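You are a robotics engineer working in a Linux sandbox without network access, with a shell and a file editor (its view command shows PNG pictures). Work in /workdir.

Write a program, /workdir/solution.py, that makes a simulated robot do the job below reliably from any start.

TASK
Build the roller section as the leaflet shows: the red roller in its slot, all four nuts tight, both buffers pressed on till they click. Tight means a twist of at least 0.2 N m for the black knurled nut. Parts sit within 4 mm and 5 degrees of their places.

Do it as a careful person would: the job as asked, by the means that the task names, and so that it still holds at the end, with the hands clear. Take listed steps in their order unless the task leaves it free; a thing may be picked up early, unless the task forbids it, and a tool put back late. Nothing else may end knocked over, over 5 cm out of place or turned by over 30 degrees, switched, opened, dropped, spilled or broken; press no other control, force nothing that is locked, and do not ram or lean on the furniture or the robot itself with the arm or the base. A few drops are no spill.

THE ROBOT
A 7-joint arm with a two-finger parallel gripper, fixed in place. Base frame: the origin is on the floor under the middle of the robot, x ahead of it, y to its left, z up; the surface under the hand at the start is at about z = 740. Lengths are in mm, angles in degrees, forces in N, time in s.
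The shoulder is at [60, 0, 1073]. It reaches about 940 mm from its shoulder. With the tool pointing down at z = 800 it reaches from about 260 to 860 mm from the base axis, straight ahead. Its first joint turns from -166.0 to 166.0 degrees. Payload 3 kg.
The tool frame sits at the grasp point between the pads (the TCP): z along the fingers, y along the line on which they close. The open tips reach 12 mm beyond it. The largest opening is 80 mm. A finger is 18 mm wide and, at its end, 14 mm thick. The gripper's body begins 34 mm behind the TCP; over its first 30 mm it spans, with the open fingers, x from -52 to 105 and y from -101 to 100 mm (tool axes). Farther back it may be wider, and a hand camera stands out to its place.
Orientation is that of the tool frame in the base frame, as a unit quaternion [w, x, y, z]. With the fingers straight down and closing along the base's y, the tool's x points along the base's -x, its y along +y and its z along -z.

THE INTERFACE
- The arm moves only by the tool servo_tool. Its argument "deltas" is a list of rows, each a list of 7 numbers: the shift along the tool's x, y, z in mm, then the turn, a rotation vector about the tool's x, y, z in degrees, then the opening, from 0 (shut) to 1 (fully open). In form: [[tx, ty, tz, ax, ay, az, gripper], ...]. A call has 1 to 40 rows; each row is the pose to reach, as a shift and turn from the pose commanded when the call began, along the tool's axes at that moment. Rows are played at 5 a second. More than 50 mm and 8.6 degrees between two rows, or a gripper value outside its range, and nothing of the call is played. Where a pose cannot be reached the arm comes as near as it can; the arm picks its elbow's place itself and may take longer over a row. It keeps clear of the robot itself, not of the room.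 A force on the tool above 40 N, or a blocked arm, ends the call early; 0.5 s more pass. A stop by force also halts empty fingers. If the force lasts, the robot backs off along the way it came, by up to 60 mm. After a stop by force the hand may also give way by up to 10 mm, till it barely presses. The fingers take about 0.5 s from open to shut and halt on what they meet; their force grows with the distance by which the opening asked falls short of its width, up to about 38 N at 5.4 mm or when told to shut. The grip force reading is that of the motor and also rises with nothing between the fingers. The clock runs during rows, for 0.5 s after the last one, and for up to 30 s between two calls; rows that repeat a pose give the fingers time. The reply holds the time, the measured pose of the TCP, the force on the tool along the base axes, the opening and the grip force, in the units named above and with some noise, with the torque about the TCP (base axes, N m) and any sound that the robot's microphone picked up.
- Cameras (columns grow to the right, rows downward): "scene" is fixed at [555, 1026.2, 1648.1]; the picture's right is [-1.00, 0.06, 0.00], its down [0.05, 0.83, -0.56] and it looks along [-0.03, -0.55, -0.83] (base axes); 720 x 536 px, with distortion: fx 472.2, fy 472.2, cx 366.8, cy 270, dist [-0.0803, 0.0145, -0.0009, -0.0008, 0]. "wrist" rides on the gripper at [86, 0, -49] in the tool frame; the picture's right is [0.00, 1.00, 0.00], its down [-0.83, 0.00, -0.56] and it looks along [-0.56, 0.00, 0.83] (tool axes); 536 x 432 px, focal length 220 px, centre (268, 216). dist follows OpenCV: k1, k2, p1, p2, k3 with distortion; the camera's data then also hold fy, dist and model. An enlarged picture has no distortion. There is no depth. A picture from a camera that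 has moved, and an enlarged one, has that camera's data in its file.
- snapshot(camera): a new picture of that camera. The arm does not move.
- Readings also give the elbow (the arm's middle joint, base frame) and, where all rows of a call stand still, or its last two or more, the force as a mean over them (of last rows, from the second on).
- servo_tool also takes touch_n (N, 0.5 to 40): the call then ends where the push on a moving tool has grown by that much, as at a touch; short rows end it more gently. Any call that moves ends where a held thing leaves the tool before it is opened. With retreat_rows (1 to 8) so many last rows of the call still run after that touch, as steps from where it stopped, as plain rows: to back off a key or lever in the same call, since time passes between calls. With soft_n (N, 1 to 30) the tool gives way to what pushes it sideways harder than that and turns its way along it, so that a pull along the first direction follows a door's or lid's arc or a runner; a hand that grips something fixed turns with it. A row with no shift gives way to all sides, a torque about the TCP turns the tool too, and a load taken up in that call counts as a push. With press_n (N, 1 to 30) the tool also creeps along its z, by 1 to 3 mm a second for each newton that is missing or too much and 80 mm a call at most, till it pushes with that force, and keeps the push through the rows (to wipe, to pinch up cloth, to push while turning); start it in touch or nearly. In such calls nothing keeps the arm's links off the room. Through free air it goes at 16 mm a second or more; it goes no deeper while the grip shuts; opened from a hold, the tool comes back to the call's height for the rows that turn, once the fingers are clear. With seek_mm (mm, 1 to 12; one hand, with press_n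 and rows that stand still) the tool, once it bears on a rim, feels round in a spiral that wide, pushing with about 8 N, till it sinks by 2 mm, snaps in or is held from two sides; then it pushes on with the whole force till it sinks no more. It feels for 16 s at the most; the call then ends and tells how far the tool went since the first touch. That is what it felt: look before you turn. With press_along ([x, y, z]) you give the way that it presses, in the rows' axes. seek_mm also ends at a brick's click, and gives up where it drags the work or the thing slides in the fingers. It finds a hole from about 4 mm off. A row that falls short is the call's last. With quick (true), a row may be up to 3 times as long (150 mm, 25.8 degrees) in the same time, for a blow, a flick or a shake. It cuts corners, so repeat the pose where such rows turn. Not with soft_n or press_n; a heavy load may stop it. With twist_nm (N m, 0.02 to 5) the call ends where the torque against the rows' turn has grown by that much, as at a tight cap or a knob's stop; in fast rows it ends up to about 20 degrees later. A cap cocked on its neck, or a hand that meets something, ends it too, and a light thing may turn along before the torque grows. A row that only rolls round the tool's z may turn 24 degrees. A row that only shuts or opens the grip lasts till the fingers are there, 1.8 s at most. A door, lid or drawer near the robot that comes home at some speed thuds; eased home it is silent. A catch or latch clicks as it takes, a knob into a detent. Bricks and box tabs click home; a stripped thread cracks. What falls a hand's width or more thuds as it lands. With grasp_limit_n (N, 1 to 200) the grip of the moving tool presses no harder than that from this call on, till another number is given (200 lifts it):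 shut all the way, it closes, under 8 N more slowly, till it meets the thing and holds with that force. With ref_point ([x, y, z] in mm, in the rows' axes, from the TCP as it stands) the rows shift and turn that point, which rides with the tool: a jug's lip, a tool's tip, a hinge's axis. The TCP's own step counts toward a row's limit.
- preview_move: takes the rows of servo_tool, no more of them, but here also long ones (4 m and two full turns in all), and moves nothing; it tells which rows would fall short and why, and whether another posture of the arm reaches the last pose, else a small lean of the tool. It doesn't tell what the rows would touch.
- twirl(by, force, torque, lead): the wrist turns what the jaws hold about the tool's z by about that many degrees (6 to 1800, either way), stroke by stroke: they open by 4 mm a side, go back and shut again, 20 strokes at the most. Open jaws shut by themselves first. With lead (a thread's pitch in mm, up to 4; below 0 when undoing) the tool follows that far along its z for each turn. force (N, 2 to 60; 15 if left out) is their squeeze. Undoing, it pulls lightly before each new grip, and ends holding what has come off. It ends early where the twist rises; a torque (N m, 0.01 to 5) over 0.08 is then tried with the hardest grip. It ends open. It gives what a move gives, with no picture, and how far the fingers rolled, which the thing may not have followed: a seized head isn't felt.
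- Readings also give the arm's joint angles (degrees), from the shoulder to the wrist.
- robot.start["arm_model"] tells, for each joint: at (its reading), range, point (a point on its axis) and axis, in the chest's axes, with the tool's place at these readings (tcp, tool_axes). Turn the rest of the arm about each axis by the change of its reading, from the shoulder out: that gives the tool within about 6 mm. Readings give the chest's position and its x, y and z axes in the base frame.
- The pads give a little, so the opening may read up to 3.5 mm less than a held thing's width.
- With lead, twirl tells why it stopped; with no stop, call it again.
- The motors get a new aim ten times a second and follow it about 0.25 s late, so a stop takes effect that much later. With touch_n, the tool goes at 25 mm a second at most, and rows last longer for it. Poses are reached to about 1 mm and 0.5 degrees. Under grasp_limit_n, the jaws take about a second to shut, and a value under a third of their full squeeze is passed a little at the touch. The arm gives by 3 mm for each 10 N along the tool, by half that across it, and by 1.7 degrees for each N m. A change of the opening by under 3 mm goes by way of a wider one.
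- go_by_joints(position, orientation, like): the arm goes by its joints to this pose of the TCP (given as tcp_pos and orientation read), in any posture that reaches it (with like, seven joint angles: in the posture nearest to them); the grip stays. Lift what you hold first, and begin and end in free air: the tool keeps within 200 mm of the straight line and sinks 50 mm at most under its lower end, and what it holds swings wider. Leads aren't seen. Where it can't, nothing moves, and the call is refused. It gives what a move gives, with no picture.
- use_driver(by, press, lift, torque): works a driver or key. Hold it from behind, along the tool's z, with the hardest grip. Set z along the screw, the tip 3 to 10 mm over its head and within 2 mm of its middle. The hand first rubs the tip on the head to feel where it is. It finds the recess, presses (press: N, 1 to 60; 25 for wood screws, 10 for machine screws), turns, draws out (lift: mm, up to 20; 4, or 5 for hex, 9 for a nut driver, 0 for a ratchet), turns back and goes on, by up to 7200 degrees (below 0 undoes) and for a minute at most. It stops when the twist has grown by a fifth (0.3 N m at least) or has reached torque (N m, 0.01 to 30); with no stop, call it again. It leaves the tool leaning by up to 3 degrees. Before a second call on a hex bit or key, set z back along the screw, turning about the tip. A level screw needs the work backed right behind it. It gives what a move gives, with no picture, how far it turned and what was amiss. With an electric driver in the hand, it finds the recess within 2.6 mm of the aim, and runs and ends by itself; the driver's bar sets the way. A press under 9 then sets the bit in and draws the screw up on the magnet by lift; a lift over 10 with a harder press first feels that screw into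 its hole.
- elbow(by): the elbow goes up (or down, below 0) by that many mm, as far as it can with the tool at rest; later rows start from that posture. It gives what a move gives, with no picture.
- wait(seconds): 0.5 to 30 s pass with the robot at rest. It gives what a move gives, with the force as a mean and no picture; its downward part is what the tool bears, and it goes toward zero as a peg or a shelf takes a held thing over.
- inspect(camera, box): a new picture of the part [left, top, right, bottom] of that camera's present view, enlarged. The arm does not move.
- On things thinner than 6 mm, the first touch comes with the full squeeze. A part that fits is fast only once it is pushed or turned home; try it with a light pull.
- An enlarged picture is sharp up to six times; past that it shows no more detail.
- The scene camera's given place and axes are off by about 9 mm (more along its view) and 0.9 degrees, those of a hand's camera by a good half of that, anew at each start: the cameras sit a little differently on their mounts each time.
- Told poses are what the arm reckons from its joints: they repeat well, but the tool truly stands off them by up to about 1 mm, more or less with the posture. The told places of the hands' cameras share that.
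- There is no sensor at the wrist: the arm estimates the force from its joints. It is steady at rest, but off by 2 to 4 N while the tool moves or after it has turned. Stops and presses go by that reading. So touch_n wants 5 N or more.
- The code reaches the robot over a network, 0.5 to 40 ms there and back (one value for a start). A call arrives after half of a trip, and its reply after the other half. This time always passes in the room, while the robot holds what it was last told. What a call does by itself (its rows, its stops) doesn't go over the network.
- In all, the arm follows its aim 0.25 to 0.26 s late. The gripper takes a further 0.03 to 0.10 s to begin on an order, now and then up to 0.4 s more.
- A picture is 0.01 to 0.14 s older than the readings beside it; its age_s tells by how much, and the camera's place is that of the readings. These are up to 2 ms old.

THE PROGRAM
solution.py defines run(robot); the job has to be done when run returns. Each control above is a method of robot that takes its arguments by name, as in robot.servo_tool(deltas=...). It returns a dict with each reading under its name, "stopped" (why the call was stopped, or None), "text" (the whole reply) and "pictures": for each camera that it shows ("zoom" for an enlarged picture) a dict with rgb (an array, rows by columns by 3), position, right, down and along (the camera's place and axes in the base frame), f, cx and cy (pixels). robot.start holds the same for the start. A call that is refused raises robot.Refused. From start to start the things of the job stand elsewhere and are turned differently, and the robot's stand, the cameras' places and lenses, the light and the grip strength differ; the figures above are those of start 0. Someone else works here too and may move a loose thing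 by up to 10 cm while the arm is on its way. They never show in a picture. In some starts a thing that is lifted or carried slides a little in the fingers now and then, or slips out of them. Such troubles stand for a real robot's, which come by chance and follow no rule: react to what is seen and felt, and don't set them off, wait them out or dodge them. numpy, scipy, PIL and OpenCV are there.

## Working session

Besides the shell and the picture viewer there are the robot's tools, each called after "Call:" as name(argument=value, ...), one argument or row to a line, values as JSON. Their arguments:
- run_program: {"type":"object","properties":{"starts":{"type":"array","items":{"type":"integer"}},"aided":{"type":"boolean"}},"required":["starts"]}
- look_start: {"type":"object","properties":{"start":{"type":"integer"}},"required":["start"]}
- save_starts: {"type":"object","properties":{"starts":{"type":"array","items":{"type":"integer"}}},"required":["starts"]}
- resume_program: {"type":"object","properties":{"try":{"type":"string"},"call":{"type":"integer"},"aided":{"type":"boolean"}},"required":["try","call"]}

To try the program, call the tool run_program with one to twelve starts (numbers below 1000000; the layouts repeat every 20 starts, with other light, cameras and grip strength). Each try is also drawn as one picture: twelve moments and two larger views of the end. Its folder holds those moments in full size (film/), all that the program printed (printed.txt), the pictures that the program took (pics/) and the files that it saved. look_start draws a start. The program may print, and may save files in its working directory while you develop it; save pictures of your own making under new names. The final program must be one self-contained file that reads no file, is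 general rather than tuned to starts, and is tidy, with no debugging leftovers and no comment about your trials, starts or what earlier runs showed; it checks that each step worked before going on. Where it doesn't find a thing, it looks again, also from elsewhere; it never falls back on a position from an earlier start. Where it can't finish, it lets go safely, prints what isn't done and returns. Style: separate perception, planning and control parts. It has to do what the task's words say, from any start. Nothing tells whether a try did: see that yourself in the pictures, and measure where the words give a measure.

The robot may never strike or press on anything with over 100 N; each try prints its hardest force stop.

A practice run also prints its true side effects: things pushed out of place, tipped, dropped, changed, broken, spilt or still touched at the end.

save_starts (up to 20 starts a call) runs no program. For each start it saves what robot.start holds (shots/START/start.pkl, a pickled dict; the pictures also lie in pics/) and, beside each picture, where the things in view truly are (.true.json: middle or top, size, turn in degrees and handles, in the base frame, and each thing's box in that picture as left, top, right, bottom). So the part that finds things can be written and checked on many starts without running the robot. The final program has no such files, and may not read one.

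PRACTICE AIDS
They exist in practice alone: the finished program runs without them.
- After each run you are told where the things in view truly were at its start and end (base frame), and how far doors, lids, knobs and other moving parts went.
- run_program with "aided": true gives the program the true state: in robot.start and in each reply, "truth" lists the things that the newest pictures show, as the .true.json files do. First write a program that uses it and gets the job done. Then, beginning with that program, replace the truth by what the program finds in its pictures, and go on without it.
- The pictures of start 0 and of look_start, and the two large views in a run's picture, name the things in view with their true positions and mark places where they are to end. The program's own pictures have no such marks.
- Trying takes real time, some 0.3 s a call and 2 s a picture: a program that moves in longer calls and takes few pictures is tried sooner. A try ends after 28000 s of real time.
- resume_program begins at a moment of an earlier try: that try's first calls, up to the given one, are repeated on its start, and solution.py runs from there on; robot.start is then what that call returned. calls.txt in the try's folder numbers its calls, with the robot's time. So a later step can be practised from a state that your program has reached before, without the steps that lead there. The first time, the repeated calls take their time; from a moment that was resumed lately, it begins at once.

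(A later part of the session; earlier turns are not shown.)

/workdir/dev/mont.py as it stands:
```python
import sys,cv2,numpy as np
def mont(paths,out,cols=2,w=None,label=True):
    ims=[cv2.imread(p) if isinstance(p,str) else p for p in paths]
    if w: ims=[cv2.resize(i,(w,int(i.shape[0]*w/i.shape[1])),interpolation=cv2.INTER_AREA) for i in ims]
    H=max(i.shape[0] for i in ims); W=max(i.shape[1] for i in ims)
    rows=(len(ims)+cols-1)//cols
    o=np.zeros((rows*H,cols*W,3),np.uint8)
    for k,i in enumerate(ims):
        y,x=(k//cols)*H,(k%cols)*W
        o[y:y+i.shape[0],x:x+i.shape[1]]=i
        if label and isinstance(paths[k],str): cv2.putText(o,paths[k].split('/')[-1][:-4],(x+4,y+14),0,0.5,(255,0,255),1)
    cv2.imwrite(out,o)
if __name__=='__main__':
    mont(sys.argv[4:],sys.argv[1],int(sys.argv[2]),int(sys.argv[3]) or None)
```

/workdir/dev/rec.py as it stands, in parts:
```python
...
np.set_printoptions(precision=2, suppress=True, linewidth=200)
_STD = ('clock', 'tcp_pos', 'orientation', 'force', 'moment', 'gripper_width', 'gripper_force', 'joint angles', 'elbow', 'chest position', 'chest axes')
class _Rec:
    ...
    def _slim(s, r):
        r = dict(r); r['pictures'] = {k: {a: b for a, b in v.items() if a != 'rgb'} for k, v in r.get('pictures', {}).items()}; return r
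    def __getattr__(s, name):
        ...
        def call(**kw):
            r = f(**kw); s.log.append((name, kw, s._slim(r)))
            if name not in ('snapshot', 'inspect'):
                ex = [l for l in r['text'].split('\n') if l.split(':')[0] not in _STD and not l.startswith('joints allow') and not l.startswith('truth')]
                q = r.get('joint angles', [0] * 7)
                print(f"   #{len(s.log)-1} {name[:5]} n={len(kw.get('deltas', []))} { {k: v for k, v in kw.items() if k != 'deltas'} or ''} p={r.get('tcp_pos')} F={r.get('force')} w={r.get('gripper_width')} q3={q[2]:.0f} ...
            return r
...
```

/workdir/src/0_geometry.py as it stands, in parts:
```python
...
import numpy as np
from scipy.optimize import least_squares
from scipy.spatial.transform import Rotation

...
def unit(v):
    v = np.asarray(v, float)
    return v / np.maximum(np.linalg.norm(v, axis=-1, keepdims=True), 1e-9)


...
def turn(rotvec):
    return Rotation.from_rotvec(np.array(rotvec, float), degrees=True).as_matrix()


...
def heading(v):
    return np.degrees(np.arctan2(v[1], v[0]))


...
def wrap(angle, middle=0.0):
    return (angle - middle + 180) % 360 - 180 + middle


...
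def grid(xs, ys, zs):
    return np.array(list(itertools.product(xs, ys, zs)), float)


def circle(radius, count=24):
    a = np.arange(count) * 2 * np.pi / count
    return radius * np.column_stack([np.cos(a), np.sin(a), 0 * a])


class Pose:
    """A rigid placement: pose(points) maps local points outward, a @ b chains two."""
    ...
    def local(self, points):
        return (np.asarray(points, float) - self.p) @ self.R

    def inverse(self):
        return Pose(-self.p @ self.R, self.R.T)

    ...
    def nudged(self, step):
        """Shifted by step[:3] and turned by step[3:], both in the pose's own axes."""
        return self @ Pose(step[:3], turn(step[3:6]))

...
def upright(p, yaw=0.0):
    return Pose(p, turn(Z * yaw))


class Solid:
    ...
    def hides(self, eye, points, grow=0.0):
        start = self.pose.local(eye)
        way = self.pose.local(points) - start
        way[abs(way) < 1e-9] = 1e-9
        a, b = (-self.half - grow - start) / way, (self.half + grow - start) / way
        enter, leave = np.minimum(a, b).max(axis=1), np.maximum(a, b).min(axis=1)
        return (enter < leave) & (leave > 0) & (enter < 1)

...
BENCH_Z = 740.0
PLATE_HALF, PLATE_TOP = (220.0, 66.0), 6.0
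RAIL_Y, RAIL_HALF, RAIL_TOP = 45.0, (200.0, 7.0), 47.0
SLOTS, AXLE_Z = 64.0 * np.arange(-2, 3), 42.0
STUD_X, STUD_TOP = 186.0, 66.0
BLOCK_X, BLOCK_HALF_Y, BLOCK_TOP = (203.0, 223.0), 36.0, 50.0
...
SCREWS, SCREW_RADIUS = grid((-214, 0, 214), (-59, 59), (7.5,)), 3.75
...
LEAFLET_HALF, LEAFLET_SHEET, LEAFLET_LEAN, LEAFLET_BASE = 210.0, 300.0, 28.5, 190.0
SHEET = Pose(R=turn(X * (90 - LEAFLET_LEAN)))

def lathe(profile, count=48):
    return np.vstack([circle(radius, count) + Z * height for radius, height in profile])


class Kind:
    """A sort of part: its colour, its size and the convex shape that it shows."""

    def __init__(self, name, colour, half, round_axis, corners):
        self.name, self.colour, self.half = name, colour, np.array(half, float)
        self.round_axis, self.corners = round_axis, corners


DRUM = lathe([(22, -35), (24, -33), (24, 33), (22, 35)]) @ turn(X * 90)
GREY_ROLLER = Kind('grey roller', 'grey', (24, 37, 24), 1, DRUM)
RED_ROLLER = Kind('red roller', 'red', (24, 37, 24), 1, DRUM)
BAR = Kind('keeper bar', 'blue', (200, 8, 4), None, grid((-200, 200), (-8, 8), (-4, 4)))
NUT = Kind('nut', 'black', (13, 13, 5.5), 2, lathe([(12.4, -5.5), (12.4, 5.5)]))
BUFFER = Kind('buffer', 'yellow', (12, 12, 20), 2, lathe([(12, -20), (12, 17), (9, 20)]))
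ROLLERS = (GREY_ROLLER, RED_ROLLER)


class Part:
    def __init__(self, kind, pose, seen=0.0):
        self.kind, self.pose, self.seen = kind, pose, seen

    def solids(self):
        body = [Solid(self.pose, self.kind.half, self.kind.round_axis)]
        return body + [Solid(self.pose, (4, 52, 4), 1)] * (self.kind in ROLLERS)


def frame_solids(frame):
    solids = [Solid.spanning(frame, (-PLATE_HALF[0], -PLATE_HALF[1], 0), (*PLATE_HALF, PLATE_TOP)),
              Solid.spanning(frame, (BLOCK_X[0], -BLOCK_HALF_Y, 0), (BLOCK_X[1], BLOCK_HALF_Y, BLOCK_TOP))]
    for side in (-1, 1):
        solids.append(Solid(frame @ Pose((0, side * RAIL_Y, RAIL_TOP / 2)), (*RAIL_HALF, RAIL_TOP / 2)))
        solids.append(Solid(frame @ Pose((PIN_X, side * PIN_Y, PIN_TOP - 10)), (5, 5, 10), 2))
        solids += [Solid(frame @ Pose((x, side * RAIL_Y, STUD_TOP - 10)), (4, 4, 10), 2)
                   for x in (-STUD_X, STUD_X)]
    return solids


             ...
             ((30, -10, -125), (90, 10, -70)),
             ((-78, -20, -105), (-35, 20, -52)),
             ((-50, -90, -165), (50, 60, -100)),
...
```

View /workdir/pics/a.png

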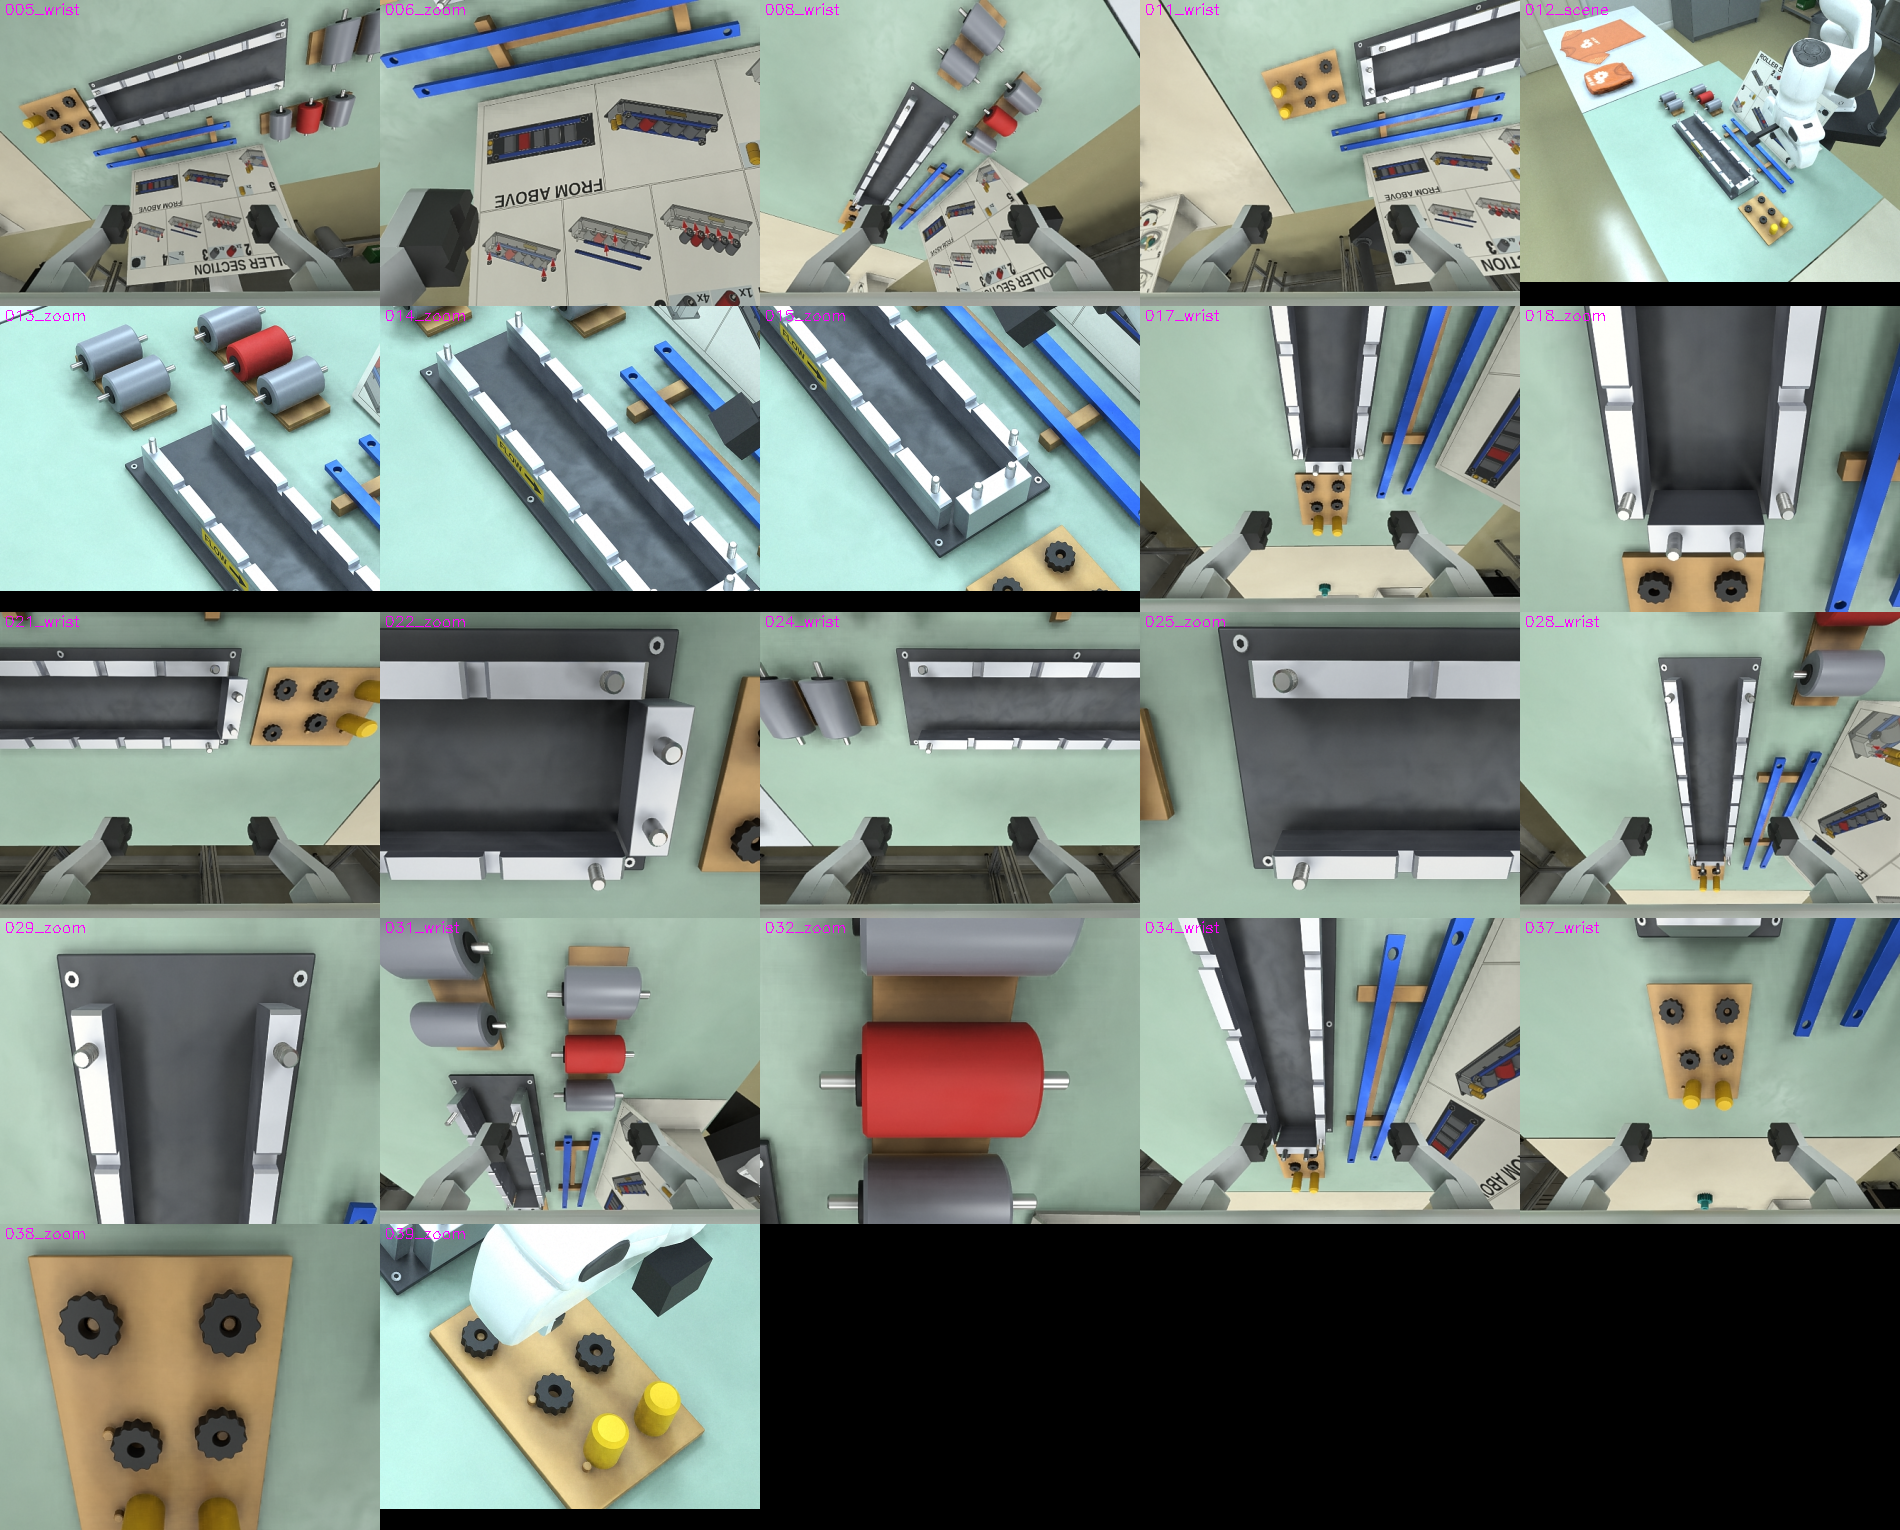

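```bash
cd /workdir && cat > dev/load.py <<'E'
import pickle,glob,cv2,os,sys,numpy as np
sys.path.insert(0,'/workdir/dev')
np.set_printoptions(precision=2,suppress=True,linewidth=200)
def src():
    g={}
    for f in sorted(glob.glob('/workdir/src/[0-9]*.py')): exec(compile(open(f).read(),f,'exec'),g)
    return g
def load(run):
    "log with the pictures put back"
    run=run if '/' in run else glob.glob(f'/workdir/runs/{run}*')[0]
    log=pickle.load(open(run+'/log.pkl','rb'))
    files=sorted(glob.glob(run+'/pics/*.png'))
    files=[f for f in files if not os.path.basename(f).startswith('000')]
    n0=sum(len(r['pictures']) for _,_,r in log[1:]); files=files[len(files)-n0:]
    for k,p in log[0][2]['pictures'].items():
        f=f'{run}/pics/000_{k}.png'
        if os.path.exists(f): p['rgb']=cv2.imread(f)[...,::-1].copy()
    it=iter(files)
    for n,kw,r in log[1:]:
        for k,p in r['pictures'].items():
            f=next(it); assert f.endswith(k+'.png'),(f,k); p['rgb']=cv2.imread(f)[...,::-1].copy(); p['file']=f
    return log
E
cat > dev/c1.py <<'E'
from load import *
globals().update(src())
def proj(c,P):
    Xc=(np.atleast_2d(P)-c['position'])@np.array([c['right'],c['down'],c['along']]).T
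    x=Xc[:,:2]/Xc[:,2:]
    if 'dist' in c:
        r2=(x**2).sum(1,keepdims=True); x=x*(1+c['dist'][0]*r2+c['dist'][1]*r2**2)
    return x*c['f']+[c['cx'],c['cy']]
# unsupervised: cluster colours in zoom pictures
for run in ['009_start12','009_start13','009_start18','009_start19']:
    log=load(run); F=upright(turn(Z*45)@np.array([705,-85,740.]),135)
    white={}
    out={'wrist':[], 'scene':[]}
    for n,kw,r in log[1:]:
        if n=='snapshot':
            c=r['pictures'][kw['camera']]; px=proj(c,F(grid(np.arange(-450,450,20),np.arange(-140,200,20),[0]))).round().astype(int)
            H,W=c['rgb'].shape[:2]; ok=(px>=0).all(1)&(px[:,0]<W)&(px[:,1]<H)
            s=c['rgb'][px[ok,1],px[ok,0]].astype(float); g=np.log(s[:,1]+1)-np.log((s[:,0]+1)*(s[:,2]+1))/2
            m=(g>0.06)&(g<.25)&(s[:,1]>s[:,0]*.95)&(s[:,1]>100)
            white[kw['camera']]=np.median(s[m],0); print(run,kw['camera'],white[kw['camera']],m.sum(),ok.sum())
        if n=='inspect':
            c=r['pictures']['zoom']; im=cv2.GaussianBlur(c['rgb'].astype(np.float32),(0,0),1)/white[kw['camera']]*[.9,1,.88]+.03
            out[kw['camera']].append(im[::2,::2].reshape(-1,3))
    ims=[]
    for cam in out:
        p=np.vstack(out[cam]); l=p.mean(1); w=np.log(p[:,0]/p[:,2]); g=np.log(p[:,1]/np.sqrt(p[:,0]*p[:,2]))
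        for (a,ra),(b,rb) in (((w,(-2.2,2.4)),(g,(-.8,1))),((w,(-.5,.5)),(g,(-.15,.25))),((g,(-.15,.25)),(l,(0,1.6)))):
            ia=((a-ra[0])/(ra[1]-ra[0])*300).astype(int); ib=((rb[1]-b)/(rb[1]-rb[0])*300).astype(int); ok=(ia>=0)&(ia<300)&(ib>=0)&(ib<300)
            k=ib[ok]*300+ia[ok]; cnt=np.bincount(k,minlength=90000); col=np.stack([np.bincount(k,p[ok,i],90000) for i in (2,1,0)],1)/np.maximum(cnt,1)[:,None]
            al=np.clip(np.log1p(cnt)/4,0,1)[:,None]; im=(np.clip(col*190,0,255)*al+(1-al)*np.array([255,200,255])).reshape(300,300,3).astype(np.uint8)
            st=0.5 if ra[1]>1 else .1
            for t in np.arange(-2,2.01,st):
                x=int((t-ra[0])/(ra[1]-ra[0])*300)
                if 0<=x<300: cv2.line(im,(x,0),(x,300),(128,128,128),1); cv2.putText(im,f'{t:.1f}',(x,295),0,.33,(0,0,0))
            st=0.25 if rb[1]>.5 else .05
            for t in np.arange(-2,2.01,st):
                y=int((rb[1]-t)/(rb[1]-rb[0])*300)
                if 0<=y<300: cv2.line(im,(0,y),(300,y),(128,128,128),1); cv2.putText(im,f'{t:.2f}',(0,y),0,.33,(0,0,0))
            ims.append(im)
    cv2.imwrite(f'/tmp/{run}.png',np.hstack(ims))
cv2.imwrite('/workdir/pics/a.png',np.vstack([cv2.imread(f) for f in sorted(glob.glob('/tmp/009*.png'))]))
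E
cd dev && python3 c1.py
```

```text
009_start12 wrist [155.5 179.  162. ] 326 666
009_start12 wrist [171.  196.5 179. ] 344 730
009_start12 wrist [167. 193. 175.] 192 400
009_start12 scene [182. 230. 222.] 466 765
009_start12 wrist [167.  192.  174.5] 156 340
009_start12 wrist [160. 185. 167.] 169 336
009_start12 wrist [171. 198. 179.] 185 341
009_start12 wrist [168.  193.5 176. ] 284 595
009_start12 wrist [165. 188. 172.] 273 698
009_start12 wrist [172. 196. 178.] 170 457
009_start12 wrist [164.5 189.  172. ] 110 186
009_start13 wrist [157. 171. 149.] 325 658
009_start13 wrist [164.  179.  155.5] 362 730
009_start13 wrist [155. 171. 147.] 203 397
009_start13 scene [153. 166. 140.] 386 765
009_start13 wrist [162. 178. 153.] 176 340
009_start13 wrist [167.  184.  158.5] 164 335
009_start13 wrist [171. 189. 163.] 193 343
009_start13 wrist [161. 176. 152.] 296 595
009_start13 wrist [141.5 152.  132. ] 334 698
009_start13 wrist [157. 173. 149.] 214 456
009_start13 wrist [163.  177.5 154. ] 118 186
009_start18 wrist [156. 177. 166.] 333 662
009_start18 wrist [149. 169. 158.] 365 729
009_start18 wrist [159. 182. 171.] 203 396
009_start18 scene [150. 179. 167.] 430 765
009_start18 wrist [152. 172. 162.] 177 341
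009_start18 wrist [150. 171. 159.] 143 337
009_start18 wrist [146.5 167.5 157. ] 172 343
009_start18 wrist [135. 154. 144.] 279 595
009_start18 wrist [146. 166. 155.] 235 698
009_start18 wrist [143.5 161.  151. ] 184 456
009_start18 wrist [155. 177. 165.] 119 186
009_start19 wrist [176. 194. 165.] 334 663
009_start19 wrist [163.5 181.  153.5] 390 730
009_start19 wrist [164. 182. 155.] 185 394
009_start19 scene [175.5 179.  150. ] 384 765
009_start19 wrist [164.  181.5 153. ] 192 340
009_start19 wrist [150. 167. 141.] 160 336
009_start19 wrist [171. 190. 161.] 189 342
009_start19 wrist [156. 172. 146.] 315 595
009_start19 wrist [170. 186. 159.] 285 698
009_start19 wrist [167. 186. 158.] 205 441
009_start19 wrist [154. 169. 145.] 125 186
```

View /workdir/pics/a.png

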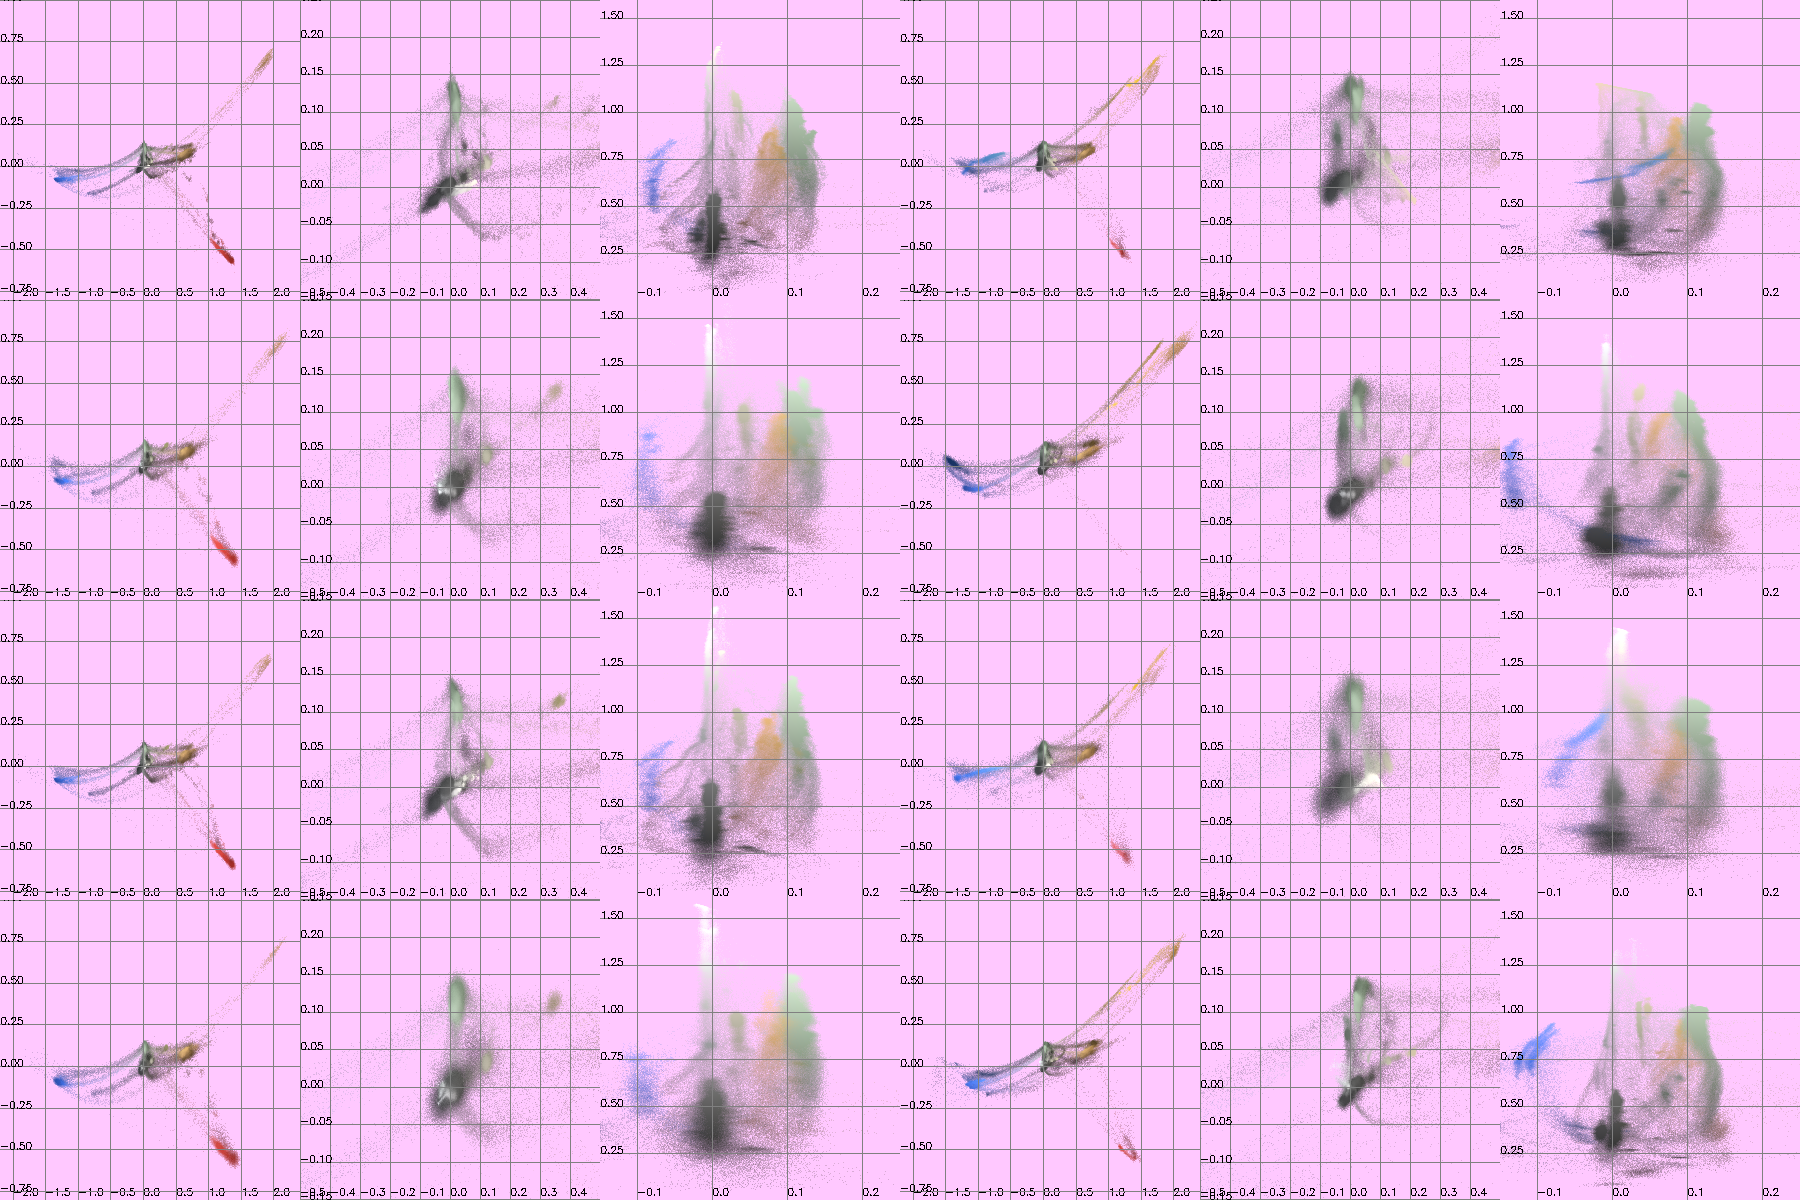

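```bash
cd /workdir && cat > src/1_perception.py <<'E'

# ======================================================================================
# Perception
# ======================================================================================

BENCH_RGB = np.array([0.90, 1.0, 0.88])
# Ranges of lightness, red over blue and green over both, each as (low, high, softness).
COLOURS = {
    'bench': ((0.3, 9, 0.1), (-0.1, 0.13, 0.06), (0.07, 0.2, 0.03)),
    'paper': ((0.55, 9, 0.15), (0.05, 0.27, 0.04), (-0.02, 0.075, 0.03)),
    'steel': ((0.85, 9, 0.7), (-0.3, 0.3, 0.1), (-0.1, 0.09, 0.06)),
    'dark': ((-9, 0.58, 0.25), (-0.4, 0.3, 0.2), (-0.2, 0.12, 0.08)),
    'black': ((-9, 0.48, 0.2), (-0.4, 0.3, 0.2), (-0.2, 0.1, 0.08)),
    'grey': ((0.38, 1.12, 0.14), (-0.25, 0.07, 0.07), (-0.1, 0.05, 0.04)),
    'wood': ((0.3, 9, 0.1), (0.38, 1.0, 0.15), (0.0, 0.22, 0.06)),
    'yellow': ((0.15, 9, 0.1), (0.8, 9, 0.3), (0.27, 9, 0.15)),
    'red': ((0.15, 9, 0.1), (0.55, 9, 0.4), (-9, -0.25, 0.2)),
    'blue': ((0.1, 9, 0.1), (-9, -0.5, 0.4), (-9, 9, 1)),
}


def likeness(colour, rgb):
    """How well balanced pixels fit a colour's name, from 0 to 1."""
    r, g, b = np.moveaxis(rgb + 0.03, -1, 0)
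    fit = 1.0
    for value, (low, high, soft) in zip(((r + g + b) / 3, np.log(r / b), np.log(g * g / (r * b)) / 2), COLOURS[colour]):
        fit = fit * np.clip(np.minimum(value - low, high - value) / soft + 0.5, 0, 1)
    return fit


class Camera:
    """A camera's mount on its carrier (the tool or the room) and its gain for each colour."""

    def __init__(self, name, picture, carrier):
        self.name, self.picture, self.gain = name, picture, None
        axes = Rotation.from_matrix(np.column_stack([picture[key] for key in ('right', 'down', 'along')]))
        self.mount = carrier.inverse() @ Pose(picture['position'], axes.as_matrix())


class View:
    """One picture, with where it was taken from and what of the robot stood in its way."""

    def __init__(self, camera, picture, carrier, blockers):
        self.camera, self.carrier, self.blockers, self.gain = camera, carrier, blockers, camera.gain
        self.rgb = cv2.GaussianBlur(np.asarray(picture['rgb'], np.float32), (0, 0), 0.7)
        self.size = np.array(self.rgb.shape[1::-1])
        self.focal = np.array([picture['f'], picture.get('fy', picture['f'])])
        self.centre = np.array([picture['cx'], picture['cy']]) - 0.5
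        self.dist = picture.get('dist')

    pose = property(lambda self: self.carrier @ self.camera.mount)

    def project(self, points):
        q = self.pose.local(points)
        xy = q[..., :2] / np.maximum(q[..., 2:], 1.0)
        if self.dist is not None:
            k1, k2, p1, p2, k3 = self.dist
            r2 = np.minimum((xy ** 2).sum(axis=-1, keepdims=True), 1.5)
            skew = 2 * (xy @ [p2, p1])[..., None]
            xy = xy * (1 + r2 * (k1 + r2 * (k2 + r2 * k3)) + skew) + r2 * [p2, p1]
        return xy * self.focal + self.centre

    def scale(self, points):
        """Pixels per mm at the points."""
        return self.focal[0] / np.maximum(self.pose.local(points)[..., 2], 1.0)

    def shows(self, points, solids=()):
        pixels, eye = self.project(points), self.pose.p
        shown = ((pixels > 3) & (pixels < self.size - 4)).all(axis=1)
        nearer = points + 4 * unit(eye - points)
        for solid in (*self.blockers, *solids):
            if shown.any():
                shown[shown] = ~solid.hides(eye, nearer[shown], 0.7)
        return shown

    def sample(self, pixels):
        """Balanced colours at a two-dimensional array of pixels."""
        return self.gain * cv2.remap(self.rgb, pixels.astype(np.float32), None, cv2.INTER_LINEAR,
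                                     borderMode=cv2.BORDER_REPLICATE)

    def balance(self, bench_points):
        """Sets the gains so that the bench has its usual colour, if enough of it shows."""
        points = bench_points[self.shows(bench_points)]
        if len(points) < 40:
            return
        self.gain = 1.0
        raw = self.sample(self.project(points)[None])[0] + 1
        green = np.log(raw[:, 1] ** 2 / (raw[:, 0] * raw[:, 2])) / 2
        bench = (green > 0.06) & (green < 0.25) & (raw[:, 1] > 0.95 * raw[:, 0]) & (raw[:, 1] > 90)
        if bench.sum() >= 30 or self.camera.gain is None:
            self.camera.gain = BENCH_RGB / np.median(raw[bench] if bench.sum() >= 30 else raw, axis=0)
        self.gain = self.camera.gain


class Trace:
    """The edges that one view shows near the outlines of a model's convex faces."""

    STEPS = np.arange(-23, 24)

    def __init__(self, view, pose, faces, solids, reach):
        self.view = view
        outlines = [self.outline(pose, face) for face in faces]
        points, normals = (np.vstack(column) for column in zip(*outlines))
        colours = np.repeat([face.colour for face in faces], [len(o[0]) for o in outlines])
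        shown = view.shows(pose(points), solids)
        self.points, self.normals, self.shown = points[shown], normals[shown], shown.sum()
        self.share = self.shown / sum(face.rim / face.spacing for face in faces)
        self.targets, self.scale = view.project(pose(self.points)), view.scale(pose(self.points))
        if self.shown:
            self.search(colours[shown], reach)
        self.noise = np.hypot(0.35, 0.12 * self.scale)

    def outline(self, pose, face):
        corners = face.corners[self.view.pose.local(pose(face.corners))[:, 2] > 8]
        if len(corners) < 3:
            return np.zeros((0, 3)), np.zeros((0, 2))
        pixels = self.view.project(pose(corners))
        ring = cv2.convexHull(pixels.astype(np.float32), returnPoints=False)[:, 0]
        ring = np.append(ring, ring[0])
        run = np.append(0, np.cumsum(np.linalg.norm(np.diff(corners[ring], axis=0), axis=1)))
        at = np.arange(face.spacing / 2, run[-1], face.spacing)
        points = np.column_stack([np.interp(at, run, corners[ring, k]) for k in range(3)])
        tangents = unit(np.diff(pixels[ring], axis=0))[np.searchsorted(run, at) - 1]
        return points, tangents[:, ::-1] * [1, -1]

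    def search(self, colours, reach):
        """Moves each target along its normal to the best edge, and drops those that find none."""
        pitch = np.maximum(reach * self.scale / 20, 0.6)
        lines = self.targets[:, None] + (pitch[:, None] * self.STEPS)[..., None] * self.normals[:, None]
        rgb = self.view.sample(lines)
        own = np.zeros(rgb.shape[:2])
        for colour in set(colours):
            own[colours == colour] = likeness(colour, rgb[colours == colour])
        contrast = np.linalg.norm(rgb[:, 4:-2] - rgb[:, 2:-4], axis=2)
        offset = pitch[:, None] * self.STEPS[3:-3] / np.maximum(reach * self.scale, 2.5)[:, None]
        inside, outside = np.maximum(own[:, :-6], own[:, 1:-5]), np.minimum(own[:, 6:], own[:, 5:-1])
        merit = np.sqrt(contrast) * inside * (1 - 0.75 * outside) * np.exp(-offset ** 2) * (abs(offset) <= 1)
        rows, best = np.arange(len(rgb)), merit.argmax(axis=1).clip(3, merit.shape[1] - 4)
        found = (merit[rows, best] > 0.05) & (contrast[rows, best] > 0.05)
        for _ in range(2):
            best = best + np.stack([contrast[rows, best + k] for k in (-1, 0, 1)]).argmax(axis=0) - 1
        before, peak, after = (contrast[rows, best + k] for k in (-1, 0, 1))
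        shift = np.clip((after - before) / np.maximum(4 * peak - 2 * before - 2 * after, 1e-6), -0.5, 0.5)
        self.targets = self.targets + (pitch * (self.STEPS[3 + best] + shift))[:, None] * self.normals
        self.points, self.normals, self.targets, self.scale = (
            array[found] for array in (self.points, self.normals, self.targets, self.scale))

    def misfit(self, pose, swell):
        """How far the outline, swollen by so many mm, lies outside the edges, in units of their noise."""
        pixels = ((self.view.project(pose(self.points)) - self.targets) * self.normals).sum(axis=1)
        return (pixels + swell * self.scale) / self.noise


def align(views, faces, place, spread, solids, reaches):
    """Finds the values x, each expected within its spread of zero, for which the faces at place(x) fit
    the edges in the views. Returns that pose and the share of the visible outline that bears it out."""
    spread = np.append(spread, 0.25)
    x = np.zeros(len(spread))
    for reach in reaches:
        pose = place(x[:-1] * spread[:-1])
        traces = [Trace(view, pose, faces, solids(pose), reach) for view in views]

        def misfit(values):
            placed = place(values[:-1] * spread[:-1])
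            return np.concatenate([trace.misfit(placed, values[-1] * spread[-1]) for trace in traces])

        errors = misfit(x)
        slopes = np.column_stack([(misfit(x + 0.01 * axis) - errors) / 0.01 for axis in np.eye(len(x))])
        tolerance = np.concatenate([np.maximum(reach * t.scale / t.noise / 3, 1.5) for t in traces])
        trust = np.concatenate([np.full(len(t.points), min(1, 40 / max(t.shown, 1))) for t in traces])
        step = np.zeros(len(x))
        for _ in range(6):
            weights = trust / tolerance / (1 + ((errors + slopes @ step) / tolerance) ** 2) ** 2
            step = -np.linalg.solve(slopes.T * weights @ slopes + np.eye(len(x)), slopes.T * weights @ errors + x)
        x += step
    matched = np.sum(abs(misfit(x)) < 4)
    shown = sum(trace.shown for trace in traces)
    return place(x[:-1] * spread[:-1]), matched / max(shown, 1) * min(1, 4 * sum(t.share for t in traces))


def refit(views, kind, pose, spread, solids, reaches=(6, 4, 2.5, 1.5)):
    """The part of that kind near pose, as the views show it; spread is along and about its own axes."""
    return Part(kind, *align(views, kind.faces, pose.nudged, spread, lambda _: solids, reaches))


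class Chart:
    """A map of a level rectangle of the bench, on which patterns of colour are sought."""

    def __init__(self, pose, half, cell):
        self.pose, self.cell = pose, cell
        xs, ys = (np.arange(-h, h + cell / 2, cell) for h in half)
        self.shape, self.points = (len(xs), len(ys)), pose(grid(xs, ys, (0,)))

    def paint(self, views, colour, height, solids=()):
        """How much of the colour the views show at that height: from -1 to 1, and 0 where none sees it."""
        points = self.points + Z * height
        total, count = np.zeros(self.shape), np.zeros(self.shape)
        for view in views:
            shown = view.shows(points, solids).reshape(self.shape)
            total += shown * (2 * likeness(colour, view.sample(view.project(points).reshape(*self.shape, 2))) - 1)
            count += shown
        return (total / np.maximum(count, 1)).astype(np.float32)

    def kernel(self, patches, yaw):
        size = int(max(np.hypot(*np.max(np.abs([low, high]), axis=0)) for low, high, _ in patches) / self.cell) + 1
        steps = np.arange(-size, size + 1) * self.cell
        q = (grid(steps, steps, (0,)) @ turn(Z * yaw))[:, :2]
        label = np.full(len(q), -1)
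        for index, (low, high, _) in enumerate(patches):
            label[((q >= low) & (q <= high)).all(axis=1)] = index
        kernel = sum(weight * (label == k) / max(np.sum(label == k), 1) for k, (*_, weight) in enumerate(patches))
        return kernel.reshape(len(steps), -1).astype(np.float32)

    def matches(self, views, pattern, yaws, apart, solids=()):
        """Yields (score, pose) for a pattern, best first. Its layers are (colour, height, patches), and a
        patch is (low corner, high corner, weight); later patches cover earlier ones."""
        layers = [(self.paint(views, colour, height, solids), patches) for colour, height, patches in pattern]
        scores = np.array([sum(cv2.filter2D(paint, -1, self.kernel(patches, yaw), borderType=cv2.BORDER_CONSTANT)
                               for paint, patches in layers).ravel() for yaw in yaws])
        best = scores.max(axis=0) / sum(abs(patch[2]) for _, patches in layers for patch in patches)
        while best.max() > 0:
            k = best.argmax()
            pose = Pose(self.points[k], self.pose.R @ turn(Z * yaws[scores[:, k].argmax()]))
            yield best[k], pose
            best[(abs(pose.local(self.points)[:, :2]) <= apart).all(axis=1)] = 0


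FRAME_PATTERN = [
    ('dark', 15, [((-250, -95), (250, 95), -1), ((-220, -66), (220, 66), 0), ((-190, -25), (190, 25), 1)]),
    ('steel', RAIL_TOP, [((-195, -52), (195, -38), 0.5), ((-195, 38), (195, 52), 0.5),
                         ((204, -30), (222, 30), 0.4), ((-222, -30), (-204, 30), -0.4)])]


def leaflet_pattern():
    layers = [('paper', 0, [((-LEAFLET_HALF, -20), (LEAFLET_HALF, -2), -1)])]
    for height in (10, 50, 100):
        y = height * np.tan(np.radians(LEAFLET_LEAN))
        layers.append(('paper', height, [((-LEAFLET_HALF - 30, y - 6), (LEAFLET_HALF + 30, y + 6), -0.4),
                                         ((-LEAFLET_HALF, y - 6), (LEAFLET_HALF, y + 6), 0.6)]))
    return layers


def spot_frame(view, chart):
    """Roughly where the frame stands, or None."""
    score, pose = next(chart.matches([view], FRAME_PATTERN, np.arange(0, 360, 4), (50, 50)), (0, None))
    return pose if score > 0.35 else None


def fit_frame(views, frame, cameras, spread, reaches):
    """Fits the frame to the views, and with it the cameras' mounts, given as {camera: spread}."""
    mounts = {camera: camera.mount for camera in cameras}

    def place(x):
        for k, camera in enumerate(cameras, 1):
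            camera.mount = mounts[camera].nudged(x[6 * k:6 * k + 6])
        return frame.nudged(x[:6])

    return align(views, FRAME_FACES, place, np.concatenate([spread, *cameras.values()]), frame_solids, reaches)
E
python3 - <<'E'
import re
p='/workdir/src/0_geometry.py'; s=open(p).read()
a=s.index("def lathe("); b=s.index("class Part:")
s=s[:a]+'''def lathe(profile, count=48):
    return np.vstack([circle(radius, count) + Z * height for radius, height in profile])


def slab(low, high):
    """Corners of a box, with more points between them so that any part of it can be cut off."""
    return grid(*[np.linspace(a, b, int(np.ceil((b - a) / 25)) + 1) for a, b in zip(low, high)])


class Face:
    """A convex shape of one colour, whose outline is sampled at the given spacing."""

    def __init__(self, colour, corners, spacing):
        self.colour, self.corners, self.spacing = colour, corners, spacing
        self.rim = 2 * np.sort(np.ptp(corners, axis=0))[1:].sum()


RAIL_PIECES = list(zip([-RAIL_HALF[0] + 2, *(SLOTS + SLOT_MOUTH)], [*(SLOTS - SLOT_MOUTH), RAIL_HALF[0] - 2]))
FRAME_FACES = [
    Face('dark', slab((-PLATE_HALF[0], -PLATE_HALF[1], 0), (*PLATE_HALF, PLATE_TOP)), 6),
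    Face('steel', slab((BLOCK_X[0], -BLOCK_HALF_Y, BLOCK_TOP), (BLOCK_X[1], BLOCK_HALF_Y, BLOCK_TOP)), 4),
    *[Face('steel', grid(piece, (y - RAIL_HALF[1], y + RAIL_HALF[1]), (RAIL_TOP,)), 4)
      for piece in RAIL_PIECES for y in (-RAIL_Y, RAIL_Y)],
    *[Face('steel', screw + lathe([(SCREW_RADIUS, 0)], 16), 2) for screw in SCREWS]]
LEAFLET_FACES = [Face('paper', SHEET(slab((-LEAFLET_HALF, 0, 0), (LEAFLET_HALF, 200, 0))), 8)]


class Kind:
    """A sort of part: its size about its middle, the axis it is round about, and the shape it shows."""

    def __init__(self, name, half, round_axis, face):
        self.name, self.half, self.round_axis, self.faces = name, np.array(half, float), round_axis, [face]


DRUM = lathe([(22, -35), (24, -33), (24, 33), (22, 35)]) @ turn(X * 90)
GREY_ROLLER = Kind('grey roller', (24, 37, 24), 1, Face('grey', DRUM, 2))
RED_ROLLER = Kind('red roller', (24, 37, 24), 1, Face('red', DRUM, 2))
BAR = Kind('keeper bar', (200, 8, 4), None, Face('blue', slab((-200, -8, -4), (200, 8, 4)), 3))
NUT = Kind('nut', (13, 13, 5.5), 2, Face('black', lathe([(12.4, -5.5), (12.4, 5.5)]), 1))
BUFFER = Kind('buffer', (12, 12, 20), 2, Face('yellow', lathe([(12, -20), (12, 17), (9, 20)]), 1.5))
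ROLLERS = (GREY_ROLLER, RED_ROLLER)


'''+s[b:]
s=s.replace("SLOTS, AXLE_Z = 64.0 * np.arange(-2, 3), 42.0","SLOTS, SLOT_MOUTH, AXLE_Z = 64.0 * np.arange(-2, 3), 6.3, 42.0")
s=s.replace("((-78, -20, -105), (-35, 20, -52))","((-66, -20, -105), (-35, 20, -52))")
s=s.replace("from scipy.optimize import least_squares\n","")
open(p,'w').write(s)
E
cat >> dev/load.py <<'E'
G=src(); globals().update({k:v for k,v in G.items() if not k.startswith('__')})
def toolof(r):
    w,x,y,z=r['orientation']; return Pose(r['tcp_pos'],Rotation.from_quat([x,y,z,w]).as_matrix())
def trueframe(ang=135): return upright(turn(Z*(ang-90))@np.array([705,-85,740.]),ang)
def draw(view,items,reach=1.5,solids=(),up=1):
    "items: (pose,faces)"
    im=np.clip(view.rgb[...,::-1],0,255).astype(np.uint8).copy()
    if up!=1: im=cv2.resize(im,None,fx=up,fy=up)
    for pose,faces in items:
        t=Trace(view,pose,faces,solids,reach)
        pts=np.vstack([t.outline(pose,f)[0] for f in faces]); 
        if len(pts):
            pts=pose(pts); pts=pts[view.shows(pts,solids)]
            for p in (view.project(pts)+.5)*up-.5: cv2.circle(im,tuple((p*16).astype(int)),12,(0,0,255),-1,cv2.LINE_AA,4)
        e=t.misfit(pose,0)
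        for p,k in zip((t.targets+.5)*up-.5,e): cv2.circle(im,tuple((p*16).astype(int)),12,(0,255,0) if abs(k)<4 else (255,0,255),-1,cv2.LINE_AA,4)
    return im
E
cat > dev/c2.py <<'E'
from load import *
import time
from mont import mont
ims=[]
for s in range(20):
    S=pickle.load(open(f'../shots/{s}/start.pkl','rb')); F=trueframe(90 if s in (1,7,14) else 135)
    cam=Camera('scene',S['pictures']['scene'],Pose()); v=View(cam,S['pictures']['scene'],Pose(),[])
    t=time.time()
    ch=Chart(upright((400,0,BENCH_Z)),(700,1000),6)
    r=np.linalg.norm(ch.points[:,:2],axis=1)
    v.balance(ch.points[(r>500)&(r<950)][::7])
    m=ch.matches([v],FRAME_PATTERN,np.arange(0,360,4),(50,50)); res=[next(m) for i in range(3)]
    P=res[0][1]; t1=time.time()-t
    P2,sup=fit_frame([v],P,{},(15,15,.1,.1,.1,3),(12,8,5,3))
    ch=Chart(P2,(600,600),6)
    m=ch.matches([v],leaflet_pattern(),np.arange(0,360,4),(100,100)); l=[next(m) for i in range(2)]
    L,ls=align([v],LEAFLET_FACES,l[0][1].nudged,(15,15,.1,.1,.1,3),lambda p:[],(12,8,5,3))
    print(s,[round(float(a),2) for a,_ in res],F.local(P.p),'%.1f'%wrap(heading(P.x)-heading(F.x)),F.local(P2.p),'%.1f %.2f'%(wrap(heading(P2.x)-heading(F.x)),sup),'t %.1f %.1f'%(t1,time.time()-t),'| leaf',[round(float(a),2) for a,_ in l],P2.local(l[0][1].p),P2.local(L.p),'%.1f %.2f'%(wrap(heading(L.x)-heading(P2.x)),ls))
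    if s<6: ims.append(draw(v,[(P2,FRAME_FACES),(L,LEAFLET_FACES)],3,frame_solids(P2)))
mont(ims,'../pics/a.png',3,640)
E
cd dev && python3 c2.py
```

```text
0 [0.56, 0.45, 0.41] [-6.92 -9.18  0.  ] 1.0 [-8.16 -8.83  0.  ] -0.2 0.91 t 1.6 3.9 | leaf [0.77, 0.66] [ 66. 210.  -0.] [ 66.49 213.38  -0.  ] -0.7 0.63
1 [0.51, 0.44, 0.43] [ 15. -15.   0.] 2.0 [ 11.57 -15.93   0.  ] 0.5 0.90 t 1.5 3.5 | leaf [0.67, 0.57] [ 18. 216.   0.] [ 11.8  221.61   0.  ] -1.0 0.73
2 [0.66, 0.46, 0.45] [10.05 -0.69  0.  ] 1.0 [ 6.1  -2.48 -0.  ] 0.3 0.91 t 1.4 3.5 | leaf [0.7, 0.67] [ 546. -180.    0.] [ 550.23 -182.15    0.  ] -90.1 0.40
3 [0.6, 0.43, 0.42] [14.29 -4.94  0.  ] 1.0 [16.78 -4.76 -0.01] -0.1 0.93 t 1.5 3.6 | leaf [0.75, 0.62] [ 78. 204.   0.] [ 65.21 209.61  -0.  ] -0.7 0.73
4 [0.53, 0.42, 0.39] [ 27.02 -26.15   0.  ] 1.0 [ 15.32 -25.4    0.  ] -0.6 0.85 t 1.6 3.8 | leaf [0.64, 0.61] [-42. 204.   0.] [-35.6  203.94  -0.  ] -9.2 0.25
5 [0.65, 0.44, 0.41] [10.05 24.76  0.  ] -3.0 [14.97 25.21 -0.01] -1.3 0.80 t 1.4 3.5 | leaf [0.65, 0.61] [ -0. 210.   0.] [ -8.37 211.96  -0.  ] 0.3 0.59
6 [0.58, 0.42, 0.4] [ 5.8  -4.94  0.  ] 1.0 [ 7.77 -5.74 -0.  ] 1.0 0.90 t 1.4 3.4 | leaf [0.66, 0.6] [ 60. 216.   0.] [ 51.17 221.26   0.  ] 2.2 0.74
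7 [0.68, 0.47, 0.47] [-3. 27.  0.] 2.0 [-10.21  25.78   0.  ] 0.7 0.91 t 1.4 3.7 | leaf [0.7, 0.68] [ 546. -180.    0.] [ 548.89 -182.07   -0.  ] -90.3 0.43
8 [0.58, 0.46, 0.44] [27.02 -0.69  0.  ] 1.0 [24.34  0.73  0.  ] -0.4 0.79 t 1.6 3.7 | leaf [0.69, 0.64] [ 540. -180.   -0.] [ 555.67 -182.57    0.  ] -90.6 0.63
9 [0.46, 0.4, 0.36] [27.02 -0.69  0.  ] 1.0 [21.17 -2.1   0.  ] -0.1 0.78 t 1.4 3.6 | leaf [0.69, 0.66] [ 546. -192.    0.] [ 558.86 -194.15    0.  ] -90.3 0.41
10 [0.49, 0.43, 0.42] [ 10.05 -17.66   0.  ] 1.0 [  9.7  -17.12  -0.  ] 0.1 0.92 t 1.5 3.7 | leaf [0.73, 0.6] [ 54. 204.  -0.] [ 38.71 208.75  -0.  ] -3.4 0.70
11 [0.59, 0.41, 0.41] [22.77 12.04  0.  ] 1.0 [24.47 11.72 -0.  ] -0.2 0.79 t 1.6 3.8 | leaf [0.62, 0.58] [-42. 198.   0.] [-40.51 200.29  -0.  ] -12.5 0.35
12 [0.51, 0.38, 0.33] [5.8  3.55 0.  ] 1.0 [ 7.31  4.1  -0.01] -0.4 0.93 t 1.5 3.5 | leaf [0.6, 0.46] [12. 72.  0.] [14.51 71.1  -0.  ] 178.6 0.38
13 [0.53, 0.38, 0.35] [-2.68  3.55  0.  ] 1.0 [-7.29  2.81  0.  ] 0.2 0.85 t 1.4 3.4 | leaf [0.7, 0.7] [ 540. -192.   -0.] [ 552.22 -191.96    0.  ] -89.9 0.48
14 [0.68, 0.44, 0.44] [ 3. -3.  0.] 2.0 [-2.81 -3.32 -0.01] 0.5 0.92 t 1.4 3.7 | leaf [0.75, 0.7] [ -6. 210.   0.] [  0.16 212.48   0.  ] 0.1 0.65
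15 [0.54, 0.38, 0.36] [-11.17  -4.94   0.  ] 1.0 [-13.74  -5.88  -0.01] 0.1 0.89 t 1.5 3.7 | leaf [0.73, 0.69] [-84. 210.   0.] [-79.37 217.36  -0.  ] -5.8 0.25
16 [0.44, 0.42, 0.41] [-15.41  24.76   0.  ] 1.0 [-11.87  22.92   0.  ] -0.3 0.87 t 1.4 3.5 | leaf [0.63, 0.6] [ 48. 198.  -0.] [ 39.83 205.03   0.  ] 9.3 0.25
17 [0.67, 0.48, 0.45] [ 1.56 -0.69  0.  ] 1.0 [ 0.01 -0.23 -0.  ] 0.4 0.94 t 1.4 3.5 | leaf [0.66, 0.6] [  6. 210.  -0.] [ -0.43 214.73   0.  ] 0.0 0.75
18 [0.61, 0.55, 0.54] [18.53 -0.69  0.  ] 1.0 [15.25  0.12 -0.  ] 0.1 0.95 t 1.4 3.7 | leaf [0.51, 0.51] [-330.  378.    0.] [-331.14  383.71    0.  ] -51.9 0.41
19 [0.58, 0.46, 0.45] [  5.8  -21.91   0.  ] 1.0 [  3.29 -24.01   0.  ] -1.0 0.91 t 1.5 3.5 | leaf [0.71, 0.65] [ 534. -180.   -0.] [ 543.89 -176.68    0.  ] -90.0 0.57
```

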